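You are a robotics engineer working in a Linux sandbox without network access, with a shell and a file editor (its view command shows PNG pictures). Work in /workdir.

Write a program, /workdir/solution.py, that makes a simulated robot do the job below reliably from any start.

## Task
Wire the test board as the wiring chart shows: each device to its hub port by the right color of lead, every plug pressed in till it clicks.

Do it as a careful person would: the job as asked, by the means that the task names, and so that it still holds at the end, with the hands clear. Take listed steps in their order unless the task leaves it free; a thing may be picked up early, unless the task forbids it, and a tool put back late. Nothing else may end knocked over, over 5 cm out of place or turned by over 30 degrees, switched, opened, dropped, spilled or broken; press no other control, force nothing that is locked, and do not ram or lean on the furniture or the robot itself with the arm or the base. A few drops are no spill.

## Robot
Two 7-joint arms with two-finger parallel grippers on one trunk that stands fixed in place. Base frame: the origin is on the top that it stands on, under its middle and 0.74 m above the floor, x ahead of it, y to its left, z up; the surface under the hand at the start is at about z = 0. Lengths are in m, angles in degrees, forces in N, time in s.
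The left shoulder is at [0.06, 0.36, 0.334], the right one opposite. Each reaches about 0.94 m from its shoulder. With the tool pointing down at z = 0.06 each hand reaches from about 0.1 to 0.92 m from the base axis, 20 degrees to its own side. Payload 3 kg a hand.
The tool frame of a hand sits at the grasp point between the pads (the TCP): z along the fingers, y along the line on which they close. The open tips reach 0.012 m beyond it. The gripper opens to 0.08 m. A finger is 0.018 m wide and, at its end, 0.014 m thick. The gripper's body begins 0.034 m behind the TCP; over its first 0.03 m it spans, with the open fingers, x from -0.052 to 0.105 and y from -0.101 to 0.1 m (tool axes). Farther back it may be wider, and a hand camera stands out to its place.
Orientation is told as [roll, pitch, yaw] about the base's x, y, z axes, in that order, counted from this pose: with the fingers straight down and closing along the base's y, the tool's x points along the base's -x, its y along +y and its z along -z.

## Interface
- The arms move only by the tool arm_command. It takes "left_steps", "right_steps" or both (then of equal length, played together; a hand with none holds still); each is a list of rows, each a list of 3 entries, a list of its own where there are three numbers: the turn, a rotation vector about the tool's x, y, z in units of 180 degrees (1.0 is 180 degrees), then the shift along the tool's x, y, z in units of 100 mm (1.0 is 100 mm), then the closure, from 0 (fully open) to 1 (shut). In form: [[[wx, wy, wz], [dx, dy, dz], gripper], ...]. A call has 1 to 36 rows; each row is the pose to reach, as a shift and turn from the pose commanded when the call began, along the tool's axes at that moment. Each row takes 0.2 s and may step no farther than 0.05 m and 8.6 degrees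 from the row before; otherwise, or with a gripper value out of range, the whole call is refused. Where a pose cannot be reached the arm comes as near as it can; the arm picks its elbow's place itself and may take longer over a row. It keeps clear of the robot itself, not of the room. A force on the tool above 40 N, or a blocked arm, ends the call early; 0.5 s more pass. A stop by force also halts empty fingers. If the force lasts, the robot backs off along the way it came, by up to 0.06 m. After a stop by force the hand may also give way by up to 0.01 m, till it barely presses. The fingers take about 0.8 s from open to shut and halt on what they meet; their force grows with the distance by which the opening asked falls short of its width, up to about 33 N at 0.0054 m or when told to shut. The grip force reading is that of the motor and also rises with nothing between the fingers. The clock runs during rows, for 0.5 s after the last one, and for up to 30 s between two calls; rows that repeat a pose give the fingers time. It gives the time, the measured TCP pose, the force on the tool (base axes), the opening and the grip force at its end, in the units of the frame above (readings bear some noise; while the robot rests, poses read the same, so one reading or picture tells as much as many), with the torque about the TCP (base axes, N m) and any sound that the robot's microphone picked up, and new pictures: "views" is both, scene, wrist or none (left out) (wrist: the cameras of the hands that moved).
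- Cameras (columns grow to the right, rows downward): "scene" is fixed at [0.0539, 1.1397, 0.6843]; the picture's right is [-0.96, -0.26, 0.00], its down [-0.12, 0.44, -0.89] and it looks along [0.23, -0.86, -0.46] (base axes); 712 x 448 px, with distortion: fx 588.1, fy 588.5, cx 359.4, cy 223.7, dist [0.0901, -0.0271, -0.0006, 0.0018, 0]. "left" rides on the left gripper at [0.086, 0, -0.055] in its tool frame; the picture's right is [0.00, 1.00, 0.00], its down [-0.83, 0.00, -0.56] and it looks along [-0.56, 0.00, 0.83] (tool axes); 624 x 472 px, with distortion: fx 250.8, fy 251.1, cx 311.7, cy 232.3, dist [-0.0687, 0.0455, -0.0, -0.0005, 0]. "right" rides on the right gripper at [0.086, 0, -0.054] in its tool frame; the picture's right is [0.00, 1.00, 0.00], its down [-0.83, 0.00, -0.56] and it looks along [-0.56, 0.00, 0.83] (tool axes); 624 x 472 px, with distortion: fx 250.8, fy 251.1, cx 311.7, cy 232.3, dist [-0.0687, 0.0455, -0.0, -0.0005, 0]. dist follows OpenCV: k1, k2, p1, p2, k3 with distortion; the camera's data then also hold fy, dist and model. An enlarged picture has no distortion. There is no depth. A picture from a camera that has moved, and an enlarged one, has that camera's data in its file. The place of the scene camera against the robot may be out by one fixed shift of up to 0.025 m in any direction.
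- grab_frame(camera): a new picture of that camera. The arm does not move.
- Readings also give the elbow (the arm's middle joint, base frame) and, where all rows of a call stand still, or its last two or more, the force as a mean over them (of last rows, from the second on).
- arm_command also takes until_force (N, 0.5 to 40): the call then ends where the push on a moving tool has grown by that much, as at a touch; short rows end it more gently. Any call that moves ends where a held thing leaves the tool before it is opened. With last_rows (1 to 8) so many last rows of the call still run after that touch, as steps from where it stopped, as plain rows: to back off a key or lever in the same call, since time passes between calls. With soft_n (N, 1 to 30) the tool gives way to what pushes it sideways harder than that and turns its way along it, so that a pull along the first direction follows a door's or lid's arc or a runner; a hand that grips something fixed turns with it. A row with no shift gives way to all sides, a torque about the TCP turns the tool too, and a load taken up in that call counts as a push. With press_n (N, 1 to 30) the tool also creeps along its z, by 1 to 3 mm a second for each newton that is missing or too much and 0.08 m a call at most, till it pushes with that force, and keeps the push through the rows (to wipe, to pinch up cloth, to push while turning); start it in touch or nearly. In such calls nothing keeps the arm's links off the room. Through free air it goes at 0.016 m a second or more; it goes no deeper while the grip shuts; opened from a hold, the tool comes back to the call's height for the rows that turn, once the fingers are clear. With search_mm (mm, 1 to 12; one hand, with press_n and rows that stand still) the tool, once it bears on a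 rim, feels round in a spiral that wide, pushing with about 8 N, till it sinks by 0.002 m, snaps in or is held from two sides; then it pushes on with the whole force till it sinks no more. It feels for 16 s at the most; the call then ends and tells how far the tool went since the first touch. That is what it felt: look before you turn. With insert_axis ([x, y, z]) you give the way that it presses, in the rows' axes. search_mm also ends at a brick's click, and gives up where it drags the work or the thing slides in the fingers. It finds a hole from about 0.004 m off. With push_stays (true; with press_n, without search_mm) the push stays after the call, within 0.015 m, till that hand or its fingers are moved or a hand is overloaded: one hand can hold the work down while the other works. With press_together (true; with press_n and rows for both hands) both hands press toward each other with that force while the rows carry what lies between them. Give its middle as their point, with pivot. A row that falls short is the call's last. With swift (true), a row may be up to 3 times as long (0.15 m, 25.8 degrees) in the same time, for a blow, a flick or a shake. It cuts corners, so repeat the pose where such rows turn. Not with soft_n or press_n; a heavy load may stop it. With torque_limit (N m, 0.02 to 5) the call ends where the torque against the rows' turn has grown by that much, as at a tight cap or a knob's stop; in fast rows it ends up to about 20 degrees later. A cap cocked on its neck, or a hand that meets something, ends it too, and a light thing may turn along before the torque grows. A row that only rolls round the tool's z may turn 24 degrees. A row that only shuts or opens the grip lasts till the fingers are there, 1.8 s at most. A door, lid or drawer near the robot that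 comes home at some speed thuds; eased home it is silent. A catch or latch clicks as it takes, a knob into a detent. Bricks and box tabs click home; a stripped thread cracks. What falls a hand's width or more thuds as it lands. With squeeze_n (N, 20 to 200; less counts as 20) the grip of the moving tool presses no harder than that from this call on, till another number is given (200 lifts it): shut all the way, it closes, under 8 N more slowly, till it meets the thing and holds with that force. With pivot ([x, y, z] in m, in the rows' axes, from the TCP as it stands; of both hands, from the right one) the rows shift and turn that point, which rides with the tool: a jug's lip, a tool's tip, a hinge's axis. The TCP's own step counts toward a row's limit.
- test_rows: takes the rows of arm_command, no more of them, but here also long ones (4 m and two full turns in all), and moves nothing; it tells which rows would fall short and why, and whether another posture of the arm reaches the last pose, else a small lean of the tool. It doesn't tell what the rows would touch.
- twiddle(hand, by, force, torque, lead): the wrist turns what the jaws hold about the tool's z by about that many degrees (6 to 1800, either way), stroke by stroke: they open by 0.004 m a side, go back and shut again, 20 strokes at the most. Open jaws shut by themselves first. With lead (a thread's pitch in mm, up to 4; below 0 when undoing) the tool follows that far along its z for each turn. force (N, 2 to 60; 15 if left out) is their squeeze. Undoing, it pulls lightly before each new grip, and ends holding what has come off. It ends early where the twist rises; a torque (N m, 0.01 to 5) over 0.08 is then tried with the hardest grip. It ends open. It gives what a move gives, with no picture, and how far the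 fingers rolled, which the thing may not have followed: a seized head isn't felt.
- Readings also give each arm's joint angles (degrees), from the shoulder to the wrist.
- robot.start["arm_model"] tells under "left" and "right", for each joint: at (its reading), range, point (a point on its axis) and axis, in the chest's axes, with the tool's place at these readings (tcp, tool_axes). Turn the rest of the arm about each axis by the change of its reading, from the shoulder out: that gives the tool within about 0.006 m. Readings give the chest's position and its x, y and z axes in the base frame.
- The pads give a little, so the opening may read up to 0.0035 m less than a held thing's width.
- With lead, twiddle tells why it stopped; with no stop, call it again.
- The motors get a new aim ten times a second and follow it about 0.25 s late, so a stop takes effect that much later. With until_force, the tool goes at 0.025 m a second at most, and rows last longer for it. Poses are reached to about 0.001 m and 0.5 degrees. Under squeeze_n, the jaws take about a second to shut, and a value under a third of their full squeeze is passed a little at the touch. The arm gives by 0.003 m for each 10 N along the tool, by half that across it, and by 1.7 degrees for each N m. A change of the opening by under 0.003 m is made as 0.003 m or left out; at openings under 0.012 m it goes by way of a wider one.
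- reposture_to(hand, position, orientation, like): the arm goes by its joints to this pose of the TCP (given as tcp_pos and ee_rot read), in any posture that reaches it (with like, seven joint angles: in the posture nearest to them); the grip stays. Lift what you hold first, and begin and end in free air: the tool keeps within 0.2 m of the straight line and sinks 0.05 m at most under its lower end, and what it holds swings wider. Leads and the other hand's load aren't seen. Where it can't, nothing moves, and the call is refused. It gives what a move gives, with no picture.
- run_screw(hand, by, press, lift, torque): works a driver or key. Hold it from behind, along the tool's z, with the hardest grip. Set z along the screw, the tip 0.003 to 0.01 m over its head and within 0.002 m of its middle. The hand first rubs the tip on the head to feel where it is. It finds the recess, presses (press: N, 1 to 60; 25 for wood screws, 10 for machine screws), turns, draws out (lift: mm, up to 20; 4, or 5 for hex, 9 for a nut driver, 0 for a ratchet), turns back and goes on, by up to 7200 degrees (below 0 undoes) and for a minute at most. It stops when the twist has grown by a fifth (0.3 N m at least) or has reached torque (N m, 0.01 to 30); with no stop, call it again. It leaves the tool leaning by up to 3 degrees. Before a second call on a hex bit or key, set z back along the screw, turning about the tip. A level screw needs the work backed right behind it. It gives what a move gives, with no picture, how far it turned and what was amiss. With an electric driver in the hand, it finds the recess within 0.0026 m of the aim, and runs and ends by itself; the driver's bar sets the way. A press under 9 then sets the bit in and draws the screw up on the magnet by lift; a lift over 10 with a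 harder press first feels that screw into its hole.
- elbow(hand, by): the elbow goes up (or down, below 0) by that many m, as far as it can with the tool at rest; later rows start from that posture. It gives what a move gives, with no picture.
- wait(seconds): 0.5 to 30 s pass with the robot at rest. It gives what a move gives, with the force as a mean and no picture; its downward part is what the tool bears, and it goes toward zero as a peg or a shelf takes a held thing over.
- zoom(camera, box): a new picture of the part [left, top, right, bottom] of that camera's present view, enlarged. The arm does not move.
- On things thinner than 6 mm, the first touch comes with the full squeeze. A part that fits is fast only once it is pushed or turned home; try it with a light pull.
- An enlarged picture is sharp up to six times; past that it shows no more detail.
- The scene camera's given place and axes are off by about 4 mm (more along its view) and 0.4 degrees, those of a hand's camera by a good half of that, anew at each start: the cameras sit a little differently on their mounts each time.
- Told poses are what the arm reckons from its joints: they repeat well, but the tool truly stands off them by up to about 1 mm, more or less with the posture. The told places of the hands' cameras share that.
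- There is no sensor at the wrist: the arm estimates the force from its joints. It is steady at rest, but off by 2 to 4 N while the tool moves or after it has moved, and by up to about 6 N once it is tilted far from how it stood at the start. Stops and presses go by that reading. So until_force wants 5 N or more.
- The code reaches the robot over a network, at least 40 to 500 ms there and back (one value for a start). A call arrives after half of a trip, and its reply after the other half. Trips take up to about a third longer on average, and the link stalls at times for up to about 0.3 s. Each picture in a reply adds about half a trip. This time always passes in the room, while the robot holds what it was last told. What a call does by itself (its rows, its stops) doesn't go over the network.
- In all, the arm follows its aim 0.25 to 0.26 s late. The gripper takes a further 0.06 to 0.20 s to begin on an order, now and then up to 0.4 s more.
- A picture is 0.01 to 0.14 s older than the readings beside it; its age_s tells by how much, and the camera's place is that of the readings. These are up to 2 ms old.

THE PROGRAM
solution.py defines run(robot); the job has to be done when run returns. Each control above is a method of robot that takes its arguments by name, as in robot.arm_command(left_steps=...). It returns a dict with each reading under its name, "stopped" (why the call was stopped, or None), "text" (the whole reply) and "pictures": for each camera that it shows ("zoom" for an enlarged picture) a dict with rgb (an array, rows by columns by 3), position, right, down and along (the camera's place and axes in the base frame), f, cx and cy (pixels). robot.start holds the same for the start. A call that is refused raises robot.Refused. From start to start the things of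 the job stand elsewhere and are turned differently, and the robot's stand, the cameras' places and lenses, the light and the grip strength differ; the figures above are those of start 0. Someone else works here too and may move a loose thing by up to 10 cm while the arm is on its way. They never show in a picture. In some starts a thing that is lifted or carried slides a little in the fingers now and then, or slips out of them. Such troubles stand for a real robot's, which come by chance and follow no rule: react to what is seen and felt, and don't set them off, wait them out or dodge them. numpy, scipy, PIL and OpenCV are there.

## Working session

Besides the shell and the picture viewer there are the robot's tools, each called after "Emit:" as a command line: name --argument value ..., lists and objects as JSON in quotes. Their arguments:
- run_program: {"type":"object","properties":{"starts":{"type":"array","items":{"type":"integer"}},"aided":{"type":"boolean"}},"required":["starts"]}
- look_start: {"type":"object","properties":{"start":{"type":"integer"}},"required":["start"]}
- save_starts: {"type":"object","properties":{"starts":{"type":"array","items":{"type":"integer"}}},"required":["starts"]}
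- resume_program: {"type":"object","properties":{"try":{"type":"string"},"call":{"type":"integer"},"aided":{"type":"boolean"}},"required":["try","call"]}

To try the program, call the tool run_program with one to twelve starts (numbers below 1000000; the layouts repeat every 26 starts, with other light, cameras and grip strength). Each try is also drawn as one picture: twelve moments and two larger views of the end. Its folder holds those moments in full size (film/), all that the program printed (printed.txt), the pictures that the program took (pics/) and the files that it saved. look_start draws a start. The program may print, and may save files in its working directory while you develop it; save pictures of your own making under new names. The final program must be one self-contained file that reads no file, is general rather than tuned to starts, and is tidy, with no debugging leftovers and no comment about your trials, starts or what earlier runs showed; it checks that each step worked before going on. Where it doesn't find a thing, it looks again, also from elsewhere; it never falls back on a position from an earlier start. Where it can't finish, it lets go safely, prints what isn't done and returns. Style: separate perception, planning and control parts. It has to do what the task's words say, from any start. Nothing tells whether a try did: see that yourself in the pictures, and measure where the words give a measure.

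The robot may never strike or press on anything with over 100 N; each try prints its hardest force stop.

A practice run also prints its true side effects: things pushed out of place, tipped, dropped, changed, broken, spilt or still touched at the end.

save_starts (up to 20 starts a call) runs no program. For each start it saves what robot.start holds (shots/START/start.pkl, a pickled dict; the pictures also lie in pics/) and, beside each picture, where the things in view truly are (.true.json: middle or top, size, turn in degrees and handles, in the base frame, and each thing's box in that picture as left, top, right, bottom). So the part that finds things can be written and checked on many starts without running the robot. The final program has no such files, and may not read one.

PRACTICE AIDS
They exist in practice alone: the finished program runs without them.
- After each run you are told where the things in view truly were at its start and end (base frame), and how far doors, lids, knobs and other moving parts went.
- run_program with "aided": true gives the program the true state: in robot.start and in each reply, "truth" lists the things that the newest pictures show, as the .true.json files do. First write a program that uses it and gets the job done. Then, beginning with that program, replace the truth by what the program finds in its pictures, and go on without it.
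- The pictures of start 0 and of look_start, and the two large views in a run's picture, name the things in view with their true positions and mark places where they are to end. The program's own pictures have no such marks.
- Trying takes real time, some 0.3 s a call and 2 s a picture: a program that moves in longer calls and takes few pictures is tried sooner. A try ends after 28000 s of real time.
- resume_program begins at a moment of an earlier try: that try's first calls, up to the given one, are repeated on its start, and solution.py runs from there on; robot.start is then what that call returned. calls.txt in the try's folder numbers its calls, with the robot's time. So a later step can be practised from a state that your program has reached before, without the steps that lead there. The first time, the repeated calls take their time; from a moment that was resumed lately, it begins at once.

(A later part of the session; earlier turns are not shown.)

```bash
cd /workdir && sed -n 521,1020p solution.py
```

```text
def plug_cover(picture, plug, pixels, blur):
    """The share of each pixel that the plug's coloured part would fill."""
    inside = np.full(len(pixels), -np.inf)
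    for outline, coloured in plug_outlines(picture, plug):
        depth = depth_inside(outline, pixels)
        inside = np.maximum(inside, depth) if coloured else np.minimum(inside, -depth)
    return 0.5 + 0.5 * np.tanh(0.8 * inside / blur)


def plug_evidence(picture, tint, plug, blur_width):
    """Pixels around a plug's expected place, how coloured they are, and the blur in pixels."""
    scale = picture.focal[0] / unplace(picture.pose, plug.middle)[2]
    blur, margin = max(blur_width * scale, 0.7), (0.003 + 2 * blur_width) * scale
    ends = picture.project(plug.at(np.array([0.014, 0.050])))
    pad = PLUG_RADIUS * scale * 1.3 + margin
    low, high = np.maximum(ends.min(0) - pad, 0), np.minimum(ends.max(0) + pad, picture.size - 1)
    stride = max(int(0.0007 * scale), 1)
    pixels = np.mgrid[int(low[0]):int(high[0]):stride, int(low[1]):int(high[1]):stride].reshape(2, -1).T
    if len(pixels) < 50:
        return None
    ahead = Plug(plug.tip + 0.002 * plug.axis, plug.axis)
    near = np.max([depth_inside(outline, pixels) for outline, _ in plug_outlines(picture, ahead)], axis=0) > -margin
    cable = unit(ends[1] - ends[0])
    pixels = pixels[near & ((pixels - ends[1]) @ cable < margin + PLUG_RADIUS * scale * abs(
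        unit(plug.middle - picture.position) @ plug.axis))]
    inside = plug_cover(picture, plug, pixels, blur) > 0.6
    if inside.sum() < 10:
        return None
    level = max(np.percentile(tint[pixels[inside, 1], pixels[inside, 0]], 60), 20)
    share = cv2.GaussianBlur(np.clip(tint / (0.7 * level), 0, 1), (0, 0), max(blur * blur - 0.5, 0.01) ** 0.5)
    return pixels, share[pixels[:, 1], pixels[:, 0]], blur


def fit_plug(views, guess, side, spread, anchor=None):
    """Fit a plug's pose to (picture, tint) pairs.

    The pose is expected to differ from `anchor` (or the guess) by about `spread`: shifts along
    `side`, across it and along the plug, then tilts toward `side` and across it.
    """
    anchor = anchor or guess
    frame = axes_from(anchor.axis, side)
    sizes = np.array([0.001, 0.001, 0.001, 3.0, 3.0])
    spread = np.asarray(spread, float) / sizes

    def plug_at(x):
        axis = unit(frame @ np.append(np.radians(x[3:] * sizes[3:]), 1))
        return Plug(anchor.middle + frame @ (x[:3] * sizes[:3]) + BODY_MIDDLE * axis, axis)

    def errors(x, evidence):
        plug = plug_at(x)
        return [plug_cover(picture, plug, pixels, blur) - share for picture, (pixels, share, blur) in evidence]

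    lean = guess.axis @ frame
    x = np.r_[(guess.middle - anchor.middle) @ frame, np.degrees(lean[:2] / max(lean[2], 0.3))] / sizes
    for blur_width, rounds in ((0.002, 4), (0.001, 3), (0.0005, 4)):
        evidence = [(picture, plug_evidence(picture, tint, plug_at(x), blur_width)) for picture, tint in views]
        if any(seen is None for _, seen in evidence):
            return Plug(guess.tip, guess.axis, 0.0)
        for _ in range(rounds):
            now = errors(x, evidence)
            weights = np.concatenate([np.sqrt(3000 / len(e) / (1 + (e / 0.35) ** 2)) for e in now])
            now = np.concatenate(now)
            slopes = np.column_stack([(np.concatenate(errors(x + 0.1 * e, evidence)) - now) / 0.1 for e in np.eye(5)])
            system = np.vstack([slopes * weights[:, None], np.diag(1 / spread), 0.3 * np.eye(5)])
            target = np.r_[now * weights, x / spread, np.zeros(5)]
            x = x - np.clip(np.linalg.lstsq(system, target, rcond=None)[0], -3, 3)
    plug = plug_at(x)
    overlaps = []
    for picture, (pixels, share, blur) in evidence:
        cover = plug_cover(picture, plug, pixels, blur)
        overlaps.append(np.minimum(cover, share).sum() / np.maximum(cover, share).sum())
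    plug.match = float(min(overlaps))
    return plug


def cable_points(picture, tint, centre, half_size, plugs):
    """Places on the table where a lead of this tint lies, apart from the given plugs."""
    tint = picture.without(tint, [plug.outline() for plug in plugs])
    grid = level_grid([centre[0], centre[1], CABLE_RADIUS], half_size, 0.001)
    points = grid[picture.sample(tint, grid) > 22]
    return flat(np.unique(np.round(points / 0.004), axis=0) * 0.004) + CABLE_RADIUS * UP


def between_pads(plug, grip):
    """A plug in tool axes, once the closing fingers have centred it at `grip` behind its tip."""
    axis = unit(plug.axis * [1, 0, 1])
    return Plug(plug.at(grip) * [1, 0, 1] + grip * axis, axis)


def fit_held_plug(pictures, colour, expected, tool, trusted=False):
    """Fit a plug between the pads: it may have slid and turned in the plane between them.

    One picture tells little about tilt, so a trusted tilt is kept unless the picture is clearly against it.
    """
    views = [(picture, picture.lead_tint(colour)) for picture in pictures]
    side = np.cross(tool[:3, 1], expected.axis)
    best = expected
    for pitch, slide in product((0, -25, 25), (0.0, -0.008, 0.008)):
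        pivot = pose_of(np.eye(3), -tool[:3, 3])
        moved = pose_of(turn(tool[:3, 1], pitch), tool[:3, 3] + slide * expected.axis) @ pivot
        plug = fit_plug(views, expected.placed(moved), side, (0.002, 0.0003, 0.002, 6, 0.5), expected)
        best = plug if best is expected or plug.match > best.match + 0.02 else best
        if best.match > 0.8:
            break
    if best.match < 0.45 and len(pictures) > 1:  # the hand's own camera may see it end-on
        other = fit_held_plug(pictures[1:], colour, expected, tool)
        return other if other.match > 0.65 else best
    if trusted:
        steady = fit_plug(views, expected, side, (0.0002, 0.0003, 0.002, 0.5, 0.5))
        best = steady if steady.match > best.match - 0.035 else best
    if len(pictures) == 1:  # nor does it tell much about the distance from the camera
        ray = unit(best.middle - pictures[0].position)
        best = Plug(best.tip - ray * ((best.middle - expected.middle) @ ray), best.axis, best.match)
    return best


def find_hanging_plug(picture, colour, nut, facing, doubt):
    """A plug that hangs with its nut near this point, seen by a camera that faces it from the side.

    A kinked cable may hold it tilted toward the camera or away.  That is hard to see, so a fit
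    that is tilted by 30 degrees has to match better by `doubt`.
    """
    views = [(picture, 2 * picture.lead_tint(colour))]  # a plug's side gets about half the light that its top does
    wall = pose_of(axes_from(-facing, -UP), nut)
    fits = []
    for depth in (0.0, 0.025, -0.025):
        for spot in spot_plugs(picture.seen_from(wall), views[0][1], np.zeros(3), 0.075, depth)[:3]:
            if spot.axis[0] > 0.3:
                fits.append(fit_plug(views, spot.placed(wall), facing, (0.02, 0.02, 0.02, 0.5, 15)))
        if any(plug.match > 0.8 for plug in fits):
            break
    plumb = max(fits, key=lambda plug: plug.match, default=None)
    if plumb is None:
        return None
    options = [(plumb.match, plumb)]
    for tilt in (-30, -15, 15, 30, 45):
        axis = unit(plumb.axis + np.tan(np.radians(tilt)) * facing)
        plug = fit_plug(views, Plug(plumb.middle + BODY_MIDDLE * axis, axis), facing, (0.02, 0.02, 0.02, 0.5, 15))
        options.append((plug.match - doubt * abs(tilt) / 30, plug))
    score, plug = max(options, key=lambda option: option[0])
    return plug if score > 0.7 else None


def lead_image(bench, picture, colour):
    """The tint of a lead's colour, without the other things that have it too."""
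    alike = {"red": (Board.KNOBS[0], Board.KNOBS[2]),
             "yellow": (Board.HUB, Board.DEVICES[0], Board.KNOBS[1], Board.KNOBS[3])}
    hidden = bench.board.outlines(alike.get(colour, ())) + [bench.chart.outline()]
    hidden += [bench.seated_plug(hole).outline() for hole in bench.seated if bench.seated[hole] == colour]
    return picture.without(picture.lead_tint(colour), hidden)


def fit_lying_plug(bench, picture, tint, spot):
    """Fit a plug to a patch of the picture: level on whatever is under it, or else propped up."""
    for height in (Board.FACE_HEIGHT, Board.FACE_HEIGHT + Board.PLATE[1][2], 0.0):
        middle = picture.on_level(picture.project(spot.middle), height + PLUG_RADIUS)[0]
        if bench.height_under(middle) > height - 0.001:
            break
    guess = Plug(middle + BODY_MIDDLE * spot.axis, spot.axis)
    level = fit_plug([(picture, tint)], guess, UP, (0.0002, 0.01, 0.01, 0.5, 20))
    if level.match > 0.7:
        return level
    propped = fit_plug([(picture, tint)], level, UP, (0.003, 0.01, 0.01, 15, 20))
    return propped if propped.match > level.match + 0.1 and min(propped.tip[2], propped.middle[2]) > 0 else level


def note_leads(bench, picture, centre, half_size):
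    """Bring what is known of the loose plugs and cables up to date, in a square around centre."""
    def out_of_sight(points):
        return ~picture.sees(points) | (np.abs(np.reshape(points, (-1, 3)) - centre)[:, :2].max(axis=1) > half_size)

    def is_new(plug, known):
        spines = [other.at(np.linspace(0, 0.07, 15)) for other in known]
        return all(np.linalg.norm(spine - plug.middle, axis=1).min() > 0.011 for spine in spines)

    for colour in LEAD_HUES:
        count = 2 - list(bench.seated.values()).count(colour)
        if count == 0:
            continue
        tint, plugs = lead_image(bench, picture, colour), []
        for spot in spot_plugs(picture, tint, centre, half_size):
            if len(plugs) < count and spot.match > 0.55 and bench.has_room_for(spot.middle) and is_new(spot, plugs):
                plug = fit_lying_plug(bench, picture, tint, spot)
                if plug.match > 0.62 and picture.sees(plug.middle)[0] and is_new(plug, plugs):
                    plugs.append(plug)
        unseen = [plug for plug in bench.loose[colour] if out_of_sight(plug.middle)[0] and is_new(plug, plugs)]
        bench.loose[colour] = (plugs + unseen)[:count]
        cable, known = cable_points(picture, tint, centre, half_size, bench.loose[colour]), bench.cables[colour]
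        bench.cables[colour] = np.vstack([cable[bench.has_room_for(cable)], known[out_of_sight(known)]])


def cable_at_hole(picture, bench, hole, colour, held):
    """Where cables seem to lie on a socket or beside it, counted from its middle."""
    grid = level_grid(bench.board.holes[hole] + CABLE_RADIUS * UP, 0.024, 0.001)
    plugs = [bench.seated_plug(seated).outline() for seated in bench.seated] + [held.outline()]
    points = [np.zeros((0, 3))]
    for seen in set(bench.seated.values()) | {colour}:
        if (seen, hole) != ("yellow", bench.board.device_hole(0)):  # that device is yellow itself
            points.append(grid[picture.sample(picture.without(picture.lead_tint(seen), plugs), grid) > 35])
    return flat(np.vstack(points) - bench.board.holes[hole])


def seated_shares(pictures, bench, hole):
    """In each picture that shows the place: how much of a seated plug's body has the colour that it should."""
    body = bench.seated_plug(hole).middle + box_grid([-0.003, -0.003, -0.002], [0.003, 0.003, 0.012], 0.002)
    return [np.mean(picture.sample(picture.lead_tint(bench.seated[hole]), body[None]) > 12)
            for picture in pictures if picture.sees(body, 5).all()]


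def vacated_holes(pictures, bench, pops):
    """The holes whose plugs are gone.  For each pop that was heard, one of them is judged more strictly."""
    shares = {hole: seated_shares(pictures, bench, hole) for hole in bench.seated}
    holes = sorted((hole for hole in shares if shares[hole]), key=lambda hole: np.mean(shares[hole]))
    return [hole for rank, hole in enumerate(holes) if np.mean(shares[hole]) < (0.6 if rank < pops else 0.35)]


def note_bins(bench, picture):
    rims = find_bins(picture, bench.board.outlines(Board.KNOBS) + [bench.chart.outline()])
    bench.bins = np.unique(np.vstack([bench.bins, rims]), axis=0)


# ======================================================================================
# Planning: the arms' kinematics, what is in the way, and the choice of poses and routes
# ======================================================================================

class Arm:
    """One arm's kinematics, and its shape as balls (x, y, z, radius).  The left arm mirrors the right one."""

    # Per joint (modified Denavit-Hartenberg): length, offset, twist.
    LINKS = ((0, 0.333, 0), (0, 0, -90), (0, 0.316, 90), (0.0825, 0, 90), (-0.0825, 0.384, -90),
             (0, 0, 90), (0.088, 0, 90))
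    FOOT = np.array([[0, 0, 0.02, 0.078], [0, 0, 0.09, 0.07], [0, 0, 0.16, 0.062], [0, 0, 0.23, 0.062],
                     [-0.07, 0.03, 0.03, 0.075], [-0.07, -0.03, 0.03, 0.075]])
    KEEP_OUT = balls(np.outer(np.arange(0, 0.26, 0.03), UP), 0.106)  # the robot keeps the other arm out of this
    # Per ball: the frame that it rides on (7 is the tool's), its place there and its radius.
    UPPER_ARM = ((0, 0, -0.07, 0, 0.06), (0, 0, 0, 0, 0.065), (1, 0, 0, 0.07, 0.06), (1, 0, -0.1, 0, 0.06),
                 (1, 0, -0.17, 0, 0.06), (2, 0, 0, -0.08, 0.06), (2, 0.08, 0.05, 0, 0.06), (3, 0, 0, 0.05, 0.06))
    FOREARM = ((3, -0.08, 0.08, 0, 0.06), (4, 0, 0, -0.23, 0.06), (4, 0, 0.05, -0.17, 0.05),
               (4, 0, 0.085, -0.09, 0.035))
    WRIST = ((4, 0, 0.075, 0, 0.055), (5, 0, 0, 0.005, 0.055), (5, 0.088, 0.03, 0, 0.05), (5, 0.088, -0.02, 0, 0.05),
             (6, 0, 0, 0.075, 0.048), (6, 0.05, 0.05, 0.085, 0.028))
    CAMERA = (0.093, 0, -0.065, 0.019)
    HAND = (tuple((7, 0, y, z, 0.029) for y in np.linspace(-0.076, 0.076, 6) for z in (-0.061, -0.08))
            + ((7, -0.036, 0, -0.05, 0.019), (7, -0.036, 0, -0.072, 0.019), (7, 0.05, 0, -0.095, 0.017), (7, *CAMERA)))
    SHAPE = np.array(UPPER_ARM + FOREARM + WRIST + HAND)
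    NEAR_SHOULDER, FROM_WRIST = len(UPPER_ARM), len(UPPER_ARM + FOREARM)

    def __init__(self, hand, start):
        model = start["arm_model"][hand]
        mirror = 1 if hand == "right" else -1
        self.signs = np.array([mirror, 1, mirror, -1, mirror, -1, mirror])
        self.zeros = np.array([0, 0, 0, 0, 0, 180, 45 * mirror])
        self.low, self.high = np.array(model["range"], float).T
        self.base = np.add(start["chest position"], model["point"][0]) - self.LINKS[0][1] * UP
        self.flange = pose_of(turn(UP, 180 - 45 * mirror), 0.207 * UP)
        self.foot, self.keep_out = self.FOOT + np.append(self.base, 0), self.KEEP_OUT + np.append(self.base, 0)
        flips = np.where(np.isin(self.SHAPE[:, :1], (1, 3, 5)), [1, 1, mirror], [1, mirror, 1])
        self.centres = self.SHAPE[:, 1:4] * flips

    def frames(self, joints):
        """The frames of the seven joints and of the tool, for each row of joint angles."""
        angles = np.radians(np.atleast_2d(joints) * self.signs + self.zeros)
        frame, frames = pose_of(np.eye(3), self.base), []
        for (length, offset, twist), cos, sin in zip(self.LINKS, np.cos(angles).T, np.sin(angles).T):
            spin = np.tile(np.eye(4), (len(angles), 1, 1))
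            spin[:, 0, 0], spin[:, 0, 1], spin[:, 1, 0], spin[:, 1, 1], spin[:, 2, 3] = cos, -sin, sin, cos, offset
            cos, sin = np.cos(np.radians(twist)), np.sin(np.radians(twist))
            frame = frame @ np.array([[1, 0, 0, length], [0, cos, -sin, 0], [0, sin, cos, 0], [0, 0, 0, 1]]) @ spin
            frames.append(frame)
        return np.stack(frames + [frame @ self.flange], axis=1)

    def tool(self, joints):
        poses = self.frames(joints)[:, 7]
        return poses if np.ndim(joints) == 2 else poses[0]

    def balls(self, joints):
        frames = self.frames(joints)[:, self.SHAPE[:, 0].astype(int)]
        centres = np.einsum("nkij,kj->nki", frames[..., :3, :3], self.centres) + frames[..., :3, 3]
        return np.concatenate([centres, np.broadcast_to(self.SHAPE[:, 4:], (*centres.shape[:2], 1))], axis=-1)

    def sweep(self, start, goal, stride=0.025, degrees=6):
        """The tool's poses, a stride apart, while the joints go evenly from start to goal."""
        poses = self.tool(np.linspace(start, goal, 11))
        spin, shift = np.linalg.norm([pose_step(a, b) for a, b in zip(poses, poses[1:])], axis=-1).max(axis=0)
        most = max(np.degrees(spin) / degrees, shift / stride)
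        return self.tool(np.linspace(start, goal, int(10 * most) + 2))[1:]

    def solve(self, poses, seeds, rounds=25):
        """Joint angles for tool poses, with joint 3 kept as in the seed; and which are reached."""
        joints, free = np.array(seeds, float), [0, 1, 3, 4, 5, 6]
        for _ in range(rounds):
            frames = self.frames(joints)
            tool = frames[:, 7]
            spin = Rotation.from_matrix(poses[:, :3, :3] @ tool[:, :3, :3].swapaxes(1, 2)).as_rotvec()
            error = np.hstack([poses[:, :3, 3] - tool[:, :3, 3], 0.3 * spin])
            axes = frames[:, free][..., :3, 2] * self.signs[free, None]
            levers = tool[:, None, :3, 3] - frames[:, free][..., :3, 3]
            slopes = np.concatenate([np.cross(axes, levers), 0.3 * axes], axis=2)
            step = np.linalg.solve(slopes @ slopes.swapaxes(1, 2) + 1e-4 * np.eye(6), slopes @ error[..., None])[..., 0]
            joints[:, free] += np.degrees(step) / np.maximum(np.abs(step).max(axis=1, keepdims=True) / 0.4, 1)
            joints = np.clip(joints, self.low + 3, self.high - 3)
        return joints, np.linalg.norm(error, axis=1) < 0.0005

    def postures(self, poses, swivels=(0,)):
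        """Elbow-up postures that reach the poses: the index of each one's pose, and its joints."""
        index, swivel, wrap = (grid.ravel() for grid in np.meshgrid(np.arange(len(poses)), swivels, (-90, 90)))
        poses = np.asarray(poses)[index]
        outward = poses[:, :3, 3] - 0.2 * poses[:, :3, 2] - self.base
        seeds = np.tile([0.0, 10, 0, 120, 0, 50, 0], (len(index), 1))
        seeds[:, 0] = self.signs[0] * np.degrees(np.arctan2(outward[:, 1], outward[:, 0])) - swivel
        seeds[:, 2] = swivel
        twist = Rotation.from_matrix(self.tool(seeds)[:, :3, :3].swapaxes(1, 2) @ poses[:, :3, :3]).as_quat()
        roll = self.signs[6] * 2 * np.degrees(np.arctan2(twist[:, 2], twist[:, 3]))
        middle = (self.low[6] + self.high[6]) / 2 + wrap / 3
        seeds[:, 6] = np.clip((roll - middle + 180) % 360 - 180 + middle, self.low[6] + 5, self.high[6] - 5)
        _, distinct = np.unique(np.column_stack([index, np.round(seeds)]), axis=0, return_index=True)
        joints, reached = self.solve(poses[distinct], seeds[distinct])
        return index[distinct][reached], joints[reached]

    def strain(self, joints):
        """A cost that grows near the joints' limits and with a folded or stretched arm."""
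        room = np.minimum(joints - self.low, self.high - joints)
        elbow, wrist = joints[..., 3], joints[..., 5]
        return (np.sum(np.maximum(1 - room / 22, 0) ** 2, axis=-1) * 3 + np.maximum((elbow - 148) / 10, 0) ** 2
                + np.maximum((50 - elbow) / 20, 0) ** 2 + np.maximum((15 - wrist) / 12, 0) ** 2
                + np.abs(joints[..., 2]) / 100 + (joints[..., 4] / 130) ** 2)


def finger_balls(opening):
    return np.array([[0, side * (opening / 2 + out), z, radius] for side in (-1, 1) for out, z, radius in
                     ((0.007, 0.003, 0.009), (0.009, -0.010, 0.0105), (0.012, -0.024, 0.0125))])


def jaw_box(opening):
    """The space that the fingers' ends pass through as they shut, in tool axes."""
    return (-0.009, -opening / 2 - 0.014, -0.03), (0.009, opening / 2 + 0.014, 0.012)


def carried(poses, shape):
    """Balls given in tool axes, for each of the tool's poses."""
    centres = shape[:, :3] @ poses[:, :3, :3].swapaxes(1, 2) + poses[:, None, :3, 3]
    return np.concatenate([centres, np.broadcast_to(shape[:, 3:], (len(poses), len(shape), 1))], axis=-1)


def gap_between(a, b):
    """The least distance between two sets of balls."""
    if a.shape[-2] == 0 or b.shape[-2] == 0:
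        return np.full(a.shape[:-2], np.inf)
    p, q = a[..., :3], b[..., :3]
    squares = np.sum(p * p, -1)[..., None] + np.sum(q * q, -1)[..., None, :] - 2 * p @ q.swapaxes(-1, -2)
    return np.min(np.sqrt(np.maximum(squares, 0)) - a[..., 3:] - b[..., None, :, 3], axis=(-1, -2))


def box_distance(points, boxes, rounded=False):
    """The distance to the nearest of the boxes, or of the upright cylinders that fit into them."""
    low, high = np.moveaxis(np.array(boxes), 1, 0)
    offsets = np.abs(points[..., None, :] - (low + high) / 2)
    if rounded:
        offsets[..., 0], offsets[..., 1] = np.linalg.norm(offsets[..., :2], axis=-1), 0
    outside = offsets - (high - low) / 2
    return np.min(np.linalg.norm(np.maximum(outside, 0), axis=-1) + np.minimum(outside.max(axis=-1), 0), axis=-1)


class Bench:
    """What is known of the bench and of the things on it."""

    WALL = 0.77
    TOP = ((-0.05, -0.63), (0.74, 0.63))  # y is counted from the board, which is fixed amid the bench
    POST = np.array([[0.03, 0, 0.02, 0.052], [0.03, 0, 0.1, 0.05], [0.02, 0, 0.19, 0.04], [0.0, 0, 0.27, 0.04],
                     [-0.03, 0, 0.35, 0.04], [-0.05, 0, 0.43, 0.04], [-0.07, 0, 0.51, 0.04]])

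    def __init__(self):
        self.board = None
        self.chart = None
        self.bins = np.zeros((0, 3))
        self.seated = {}  # hole -> colour
        self.attempts = []  # the grasps and insertions that were tried so far
        self.loose = {colour: [] for colour in LEAD_HUES}
        self.cables = {colour: np.zeros((0, 3)) for colour in LEAD_HUES}

    def forget(self, colour):
        self.loose[colour], self.cables[colour] = [], np.zeros((0, 3))

    def seated_plug(self, hole):
        return Plug(self.board.holes[hole] - PIN_LENGTH * UP, -UP)

    def cable_exit(self, hole):
        return self.seated_plug(hole).at(PLUG_LENGTH)

    def inside_edges(self, points):
        """How far points lie inside the edges of the bench top."""
        points = points[..., :2] - [0, self.board.middle[1]]
        return np.minimum(points - self.TOP[0], self.TOP[1] - points).min(axis=-1)

    def has_room_for(self, points):
        """Whether points lie over the bench top, and not where the bins stand."""
        on_top = self.inside_edges(points) > 0
        to_bins = gap_between(balls(flat(points), 0)[:, None], balls(flat(self.bins), 0))
        return on_top & (to_bins > 0.02).reshape(on_top.shape)

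    def height_under(self, points):
        """The height of the table, or of the board, under each of the points."""
        local = unplace(self.board.pose, points)[..., None, :2]
        low, high = np.moveaxis(np.array(Board.BLOCKS), 1, 0)
        over = np.all((local >= low[:, :2]) & (local <= high[:, :2]), axis=-1)
        return np.max(over * (high[:, 2] + Board.FACE_HEIGHT), axis=-1)

    def arch(self, holes):
        """Balls around where the cable of a lead between two holes stands."""
        a, b = (self.cable_exit(hole) for hole in holes)
        return balls(a + np.outer((0.05, 0.5, 0.95), b - a) + 0.025 * UP, 0.04)

    def arches(self):
        """The same for all finished leads."""
        ends = [[hole for hole in self.seated if self.seated[hole] == colour] for colour in LEAD_HUES]
        return np.vstack([np.zeros((0, 4))] + [self.arch(holes) for holes in ends if len(holes) == 2])

    def holes_at_risk(self, wire, wires):
        """How many holes of the other wires lie where this one's cable may come down: beside its middle."""
        ends = self.board.holes[self.board.holes_of(wire)]
        dips = ends.mean(axis=0) + np.outer([-0.04, 0.04], np.cross(UP, unit(ends[1] - ends[0])))
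        return sum(np.linalg.norm(dips - self.board.holes[hole], axis=1).min() < 0.022
                   for other in wires if other is not wire for hole in self.board.holes_of(other))

    def clearance(self, shape):
        """The least distance from each set of balls to anything firm, the table aside."""
        points, radii = shape[..., :3], shape[..., 3]
        distances = [self.WALL - points[..., 0]]
        if self.board is not None:
            local = unplace(self.board.pose, points)
            distances += [box_distance(local, Board.BLOCKS), box_distance(local, Board.KNOBS, rounded=True)]
        if self.chart is not None:
            x, y, z = np.moveaxis(unplace(self.chart.pose, points), -1, 0)
            outside = np.stack([(Chart.LEAN * z - Chart.HALF_DEPTH - x) / np.hypot(1, Chart.LEAN),
                                np.abs(y) - Chart.HALF_WIDTH, z - Chart.HEIGHT])
            distances.append(np.maximum(outside.max(axis=0), np.linalg.norm(np.maximum(outside[:2], 0), axis=0) - 1e-3))
        plugs = [self.seated_plug(hole).balls() for hole in self.seated]
        firm = np.vstack([self.POST, balls(self.bins, 0.025), *plugs])
        return np.minimum(np.min(np.min(distances, axis=0) - radii, axis=-1), gap_between(shape, firm))


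OPEN, WIDE, NARROW = 0.074, 0.036, 0.024  # openings of the fingers
NUT_GRIP, BODY_GRIP = 0.011, 0.035  # how far behind its tip the two hands hold a plug
PICK_STANDOFF, TAKE_STANDOFF, HOLE_STANDOFF = 0.12, 0.07, 0.06
WATCHING = pose_of(turn([0, 1, 0], 20), [-0.075, 0.0, -0.04])  # from the pose for a catch to a level view of the plug
TETHER = 0.22  # how far a hand may take a plug from the cable exit of its mate
PARKED = np.array([-47.0, -40, 0, 120, 0, 100, -45])
SWAP_COST = 7  # of passing a lead to the other hand first, in the units of Reach.cost
DRAG_COST = 14  # of drawing it to a better place first
UNPLUG_COST = 7  # of drawing its seated plug out again
DRAG_HEIGHT = 0.012
UPRIGHT = Plug(BODY_GRIP * UP, UP)  # the two ways to hold a plug, in tool axes
BY_NUT = Plug(NUT_GRIP * SIDEWAYS + 0.003 * UP, SIDEWAYS)


@dataclass
class Reach:
    """A way for an arm to reach a pose; it goes the last stretch straight, from `ready`."""
    hand: str
    pose: np.ndarray
    joints: np.ndarray
    ready: np.ndarray
    cost: float
    choice: int  # which of the poses on offer it is
    opening: float


@dataclass
class Escort:
    """A way to bring a plug down while the other hand minds its mate, which it caught hanging."""
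    cost: float
    catching: Reach
    path: np.ndarray  # postures, from the one for the catch on
    end: Reach


@dataclass
class Load:
    """What a hand carries: a plug in tool axes, with the rest of its lead hanging or tied."""
    plug: Plug
    hanging: bool = False
    anchor: np.ndarray = None

    @property
    def tail_side(self):
        """Toward which side of the tool's x the cable leaves the hand."""
        return 1 if self.plug.axis[0] < -0.3 else -1

    def hanging_nut(self, poses):
        """Where the nut of the other plug hangs, for one tool pose or for several."""
        rotation, position = poses[..., :3, :3], poses[..., :3, 3]
        bend = angle_between(rotation @ self.plug.axis, UP)[..., None] / 180
        drop = CABLE_LENGTH + PLUG_LENGTH - NUT_GRIP - 0.043 * bend ** 1.5
        bow = 0.04 * bend * self.tail_side * flat(rotation[..., 0])
        return position + rotation @ self.plug.at(PLUG_LENGTH) + bow - drop * UP

    def balls(self, poses):
        """Balls around the rest of the lead, for each of the tool's poses."""
        ends = self.hanging_nut(poses) if self.hanging else np.tile(self.anchor, (len(poses), 1))
```

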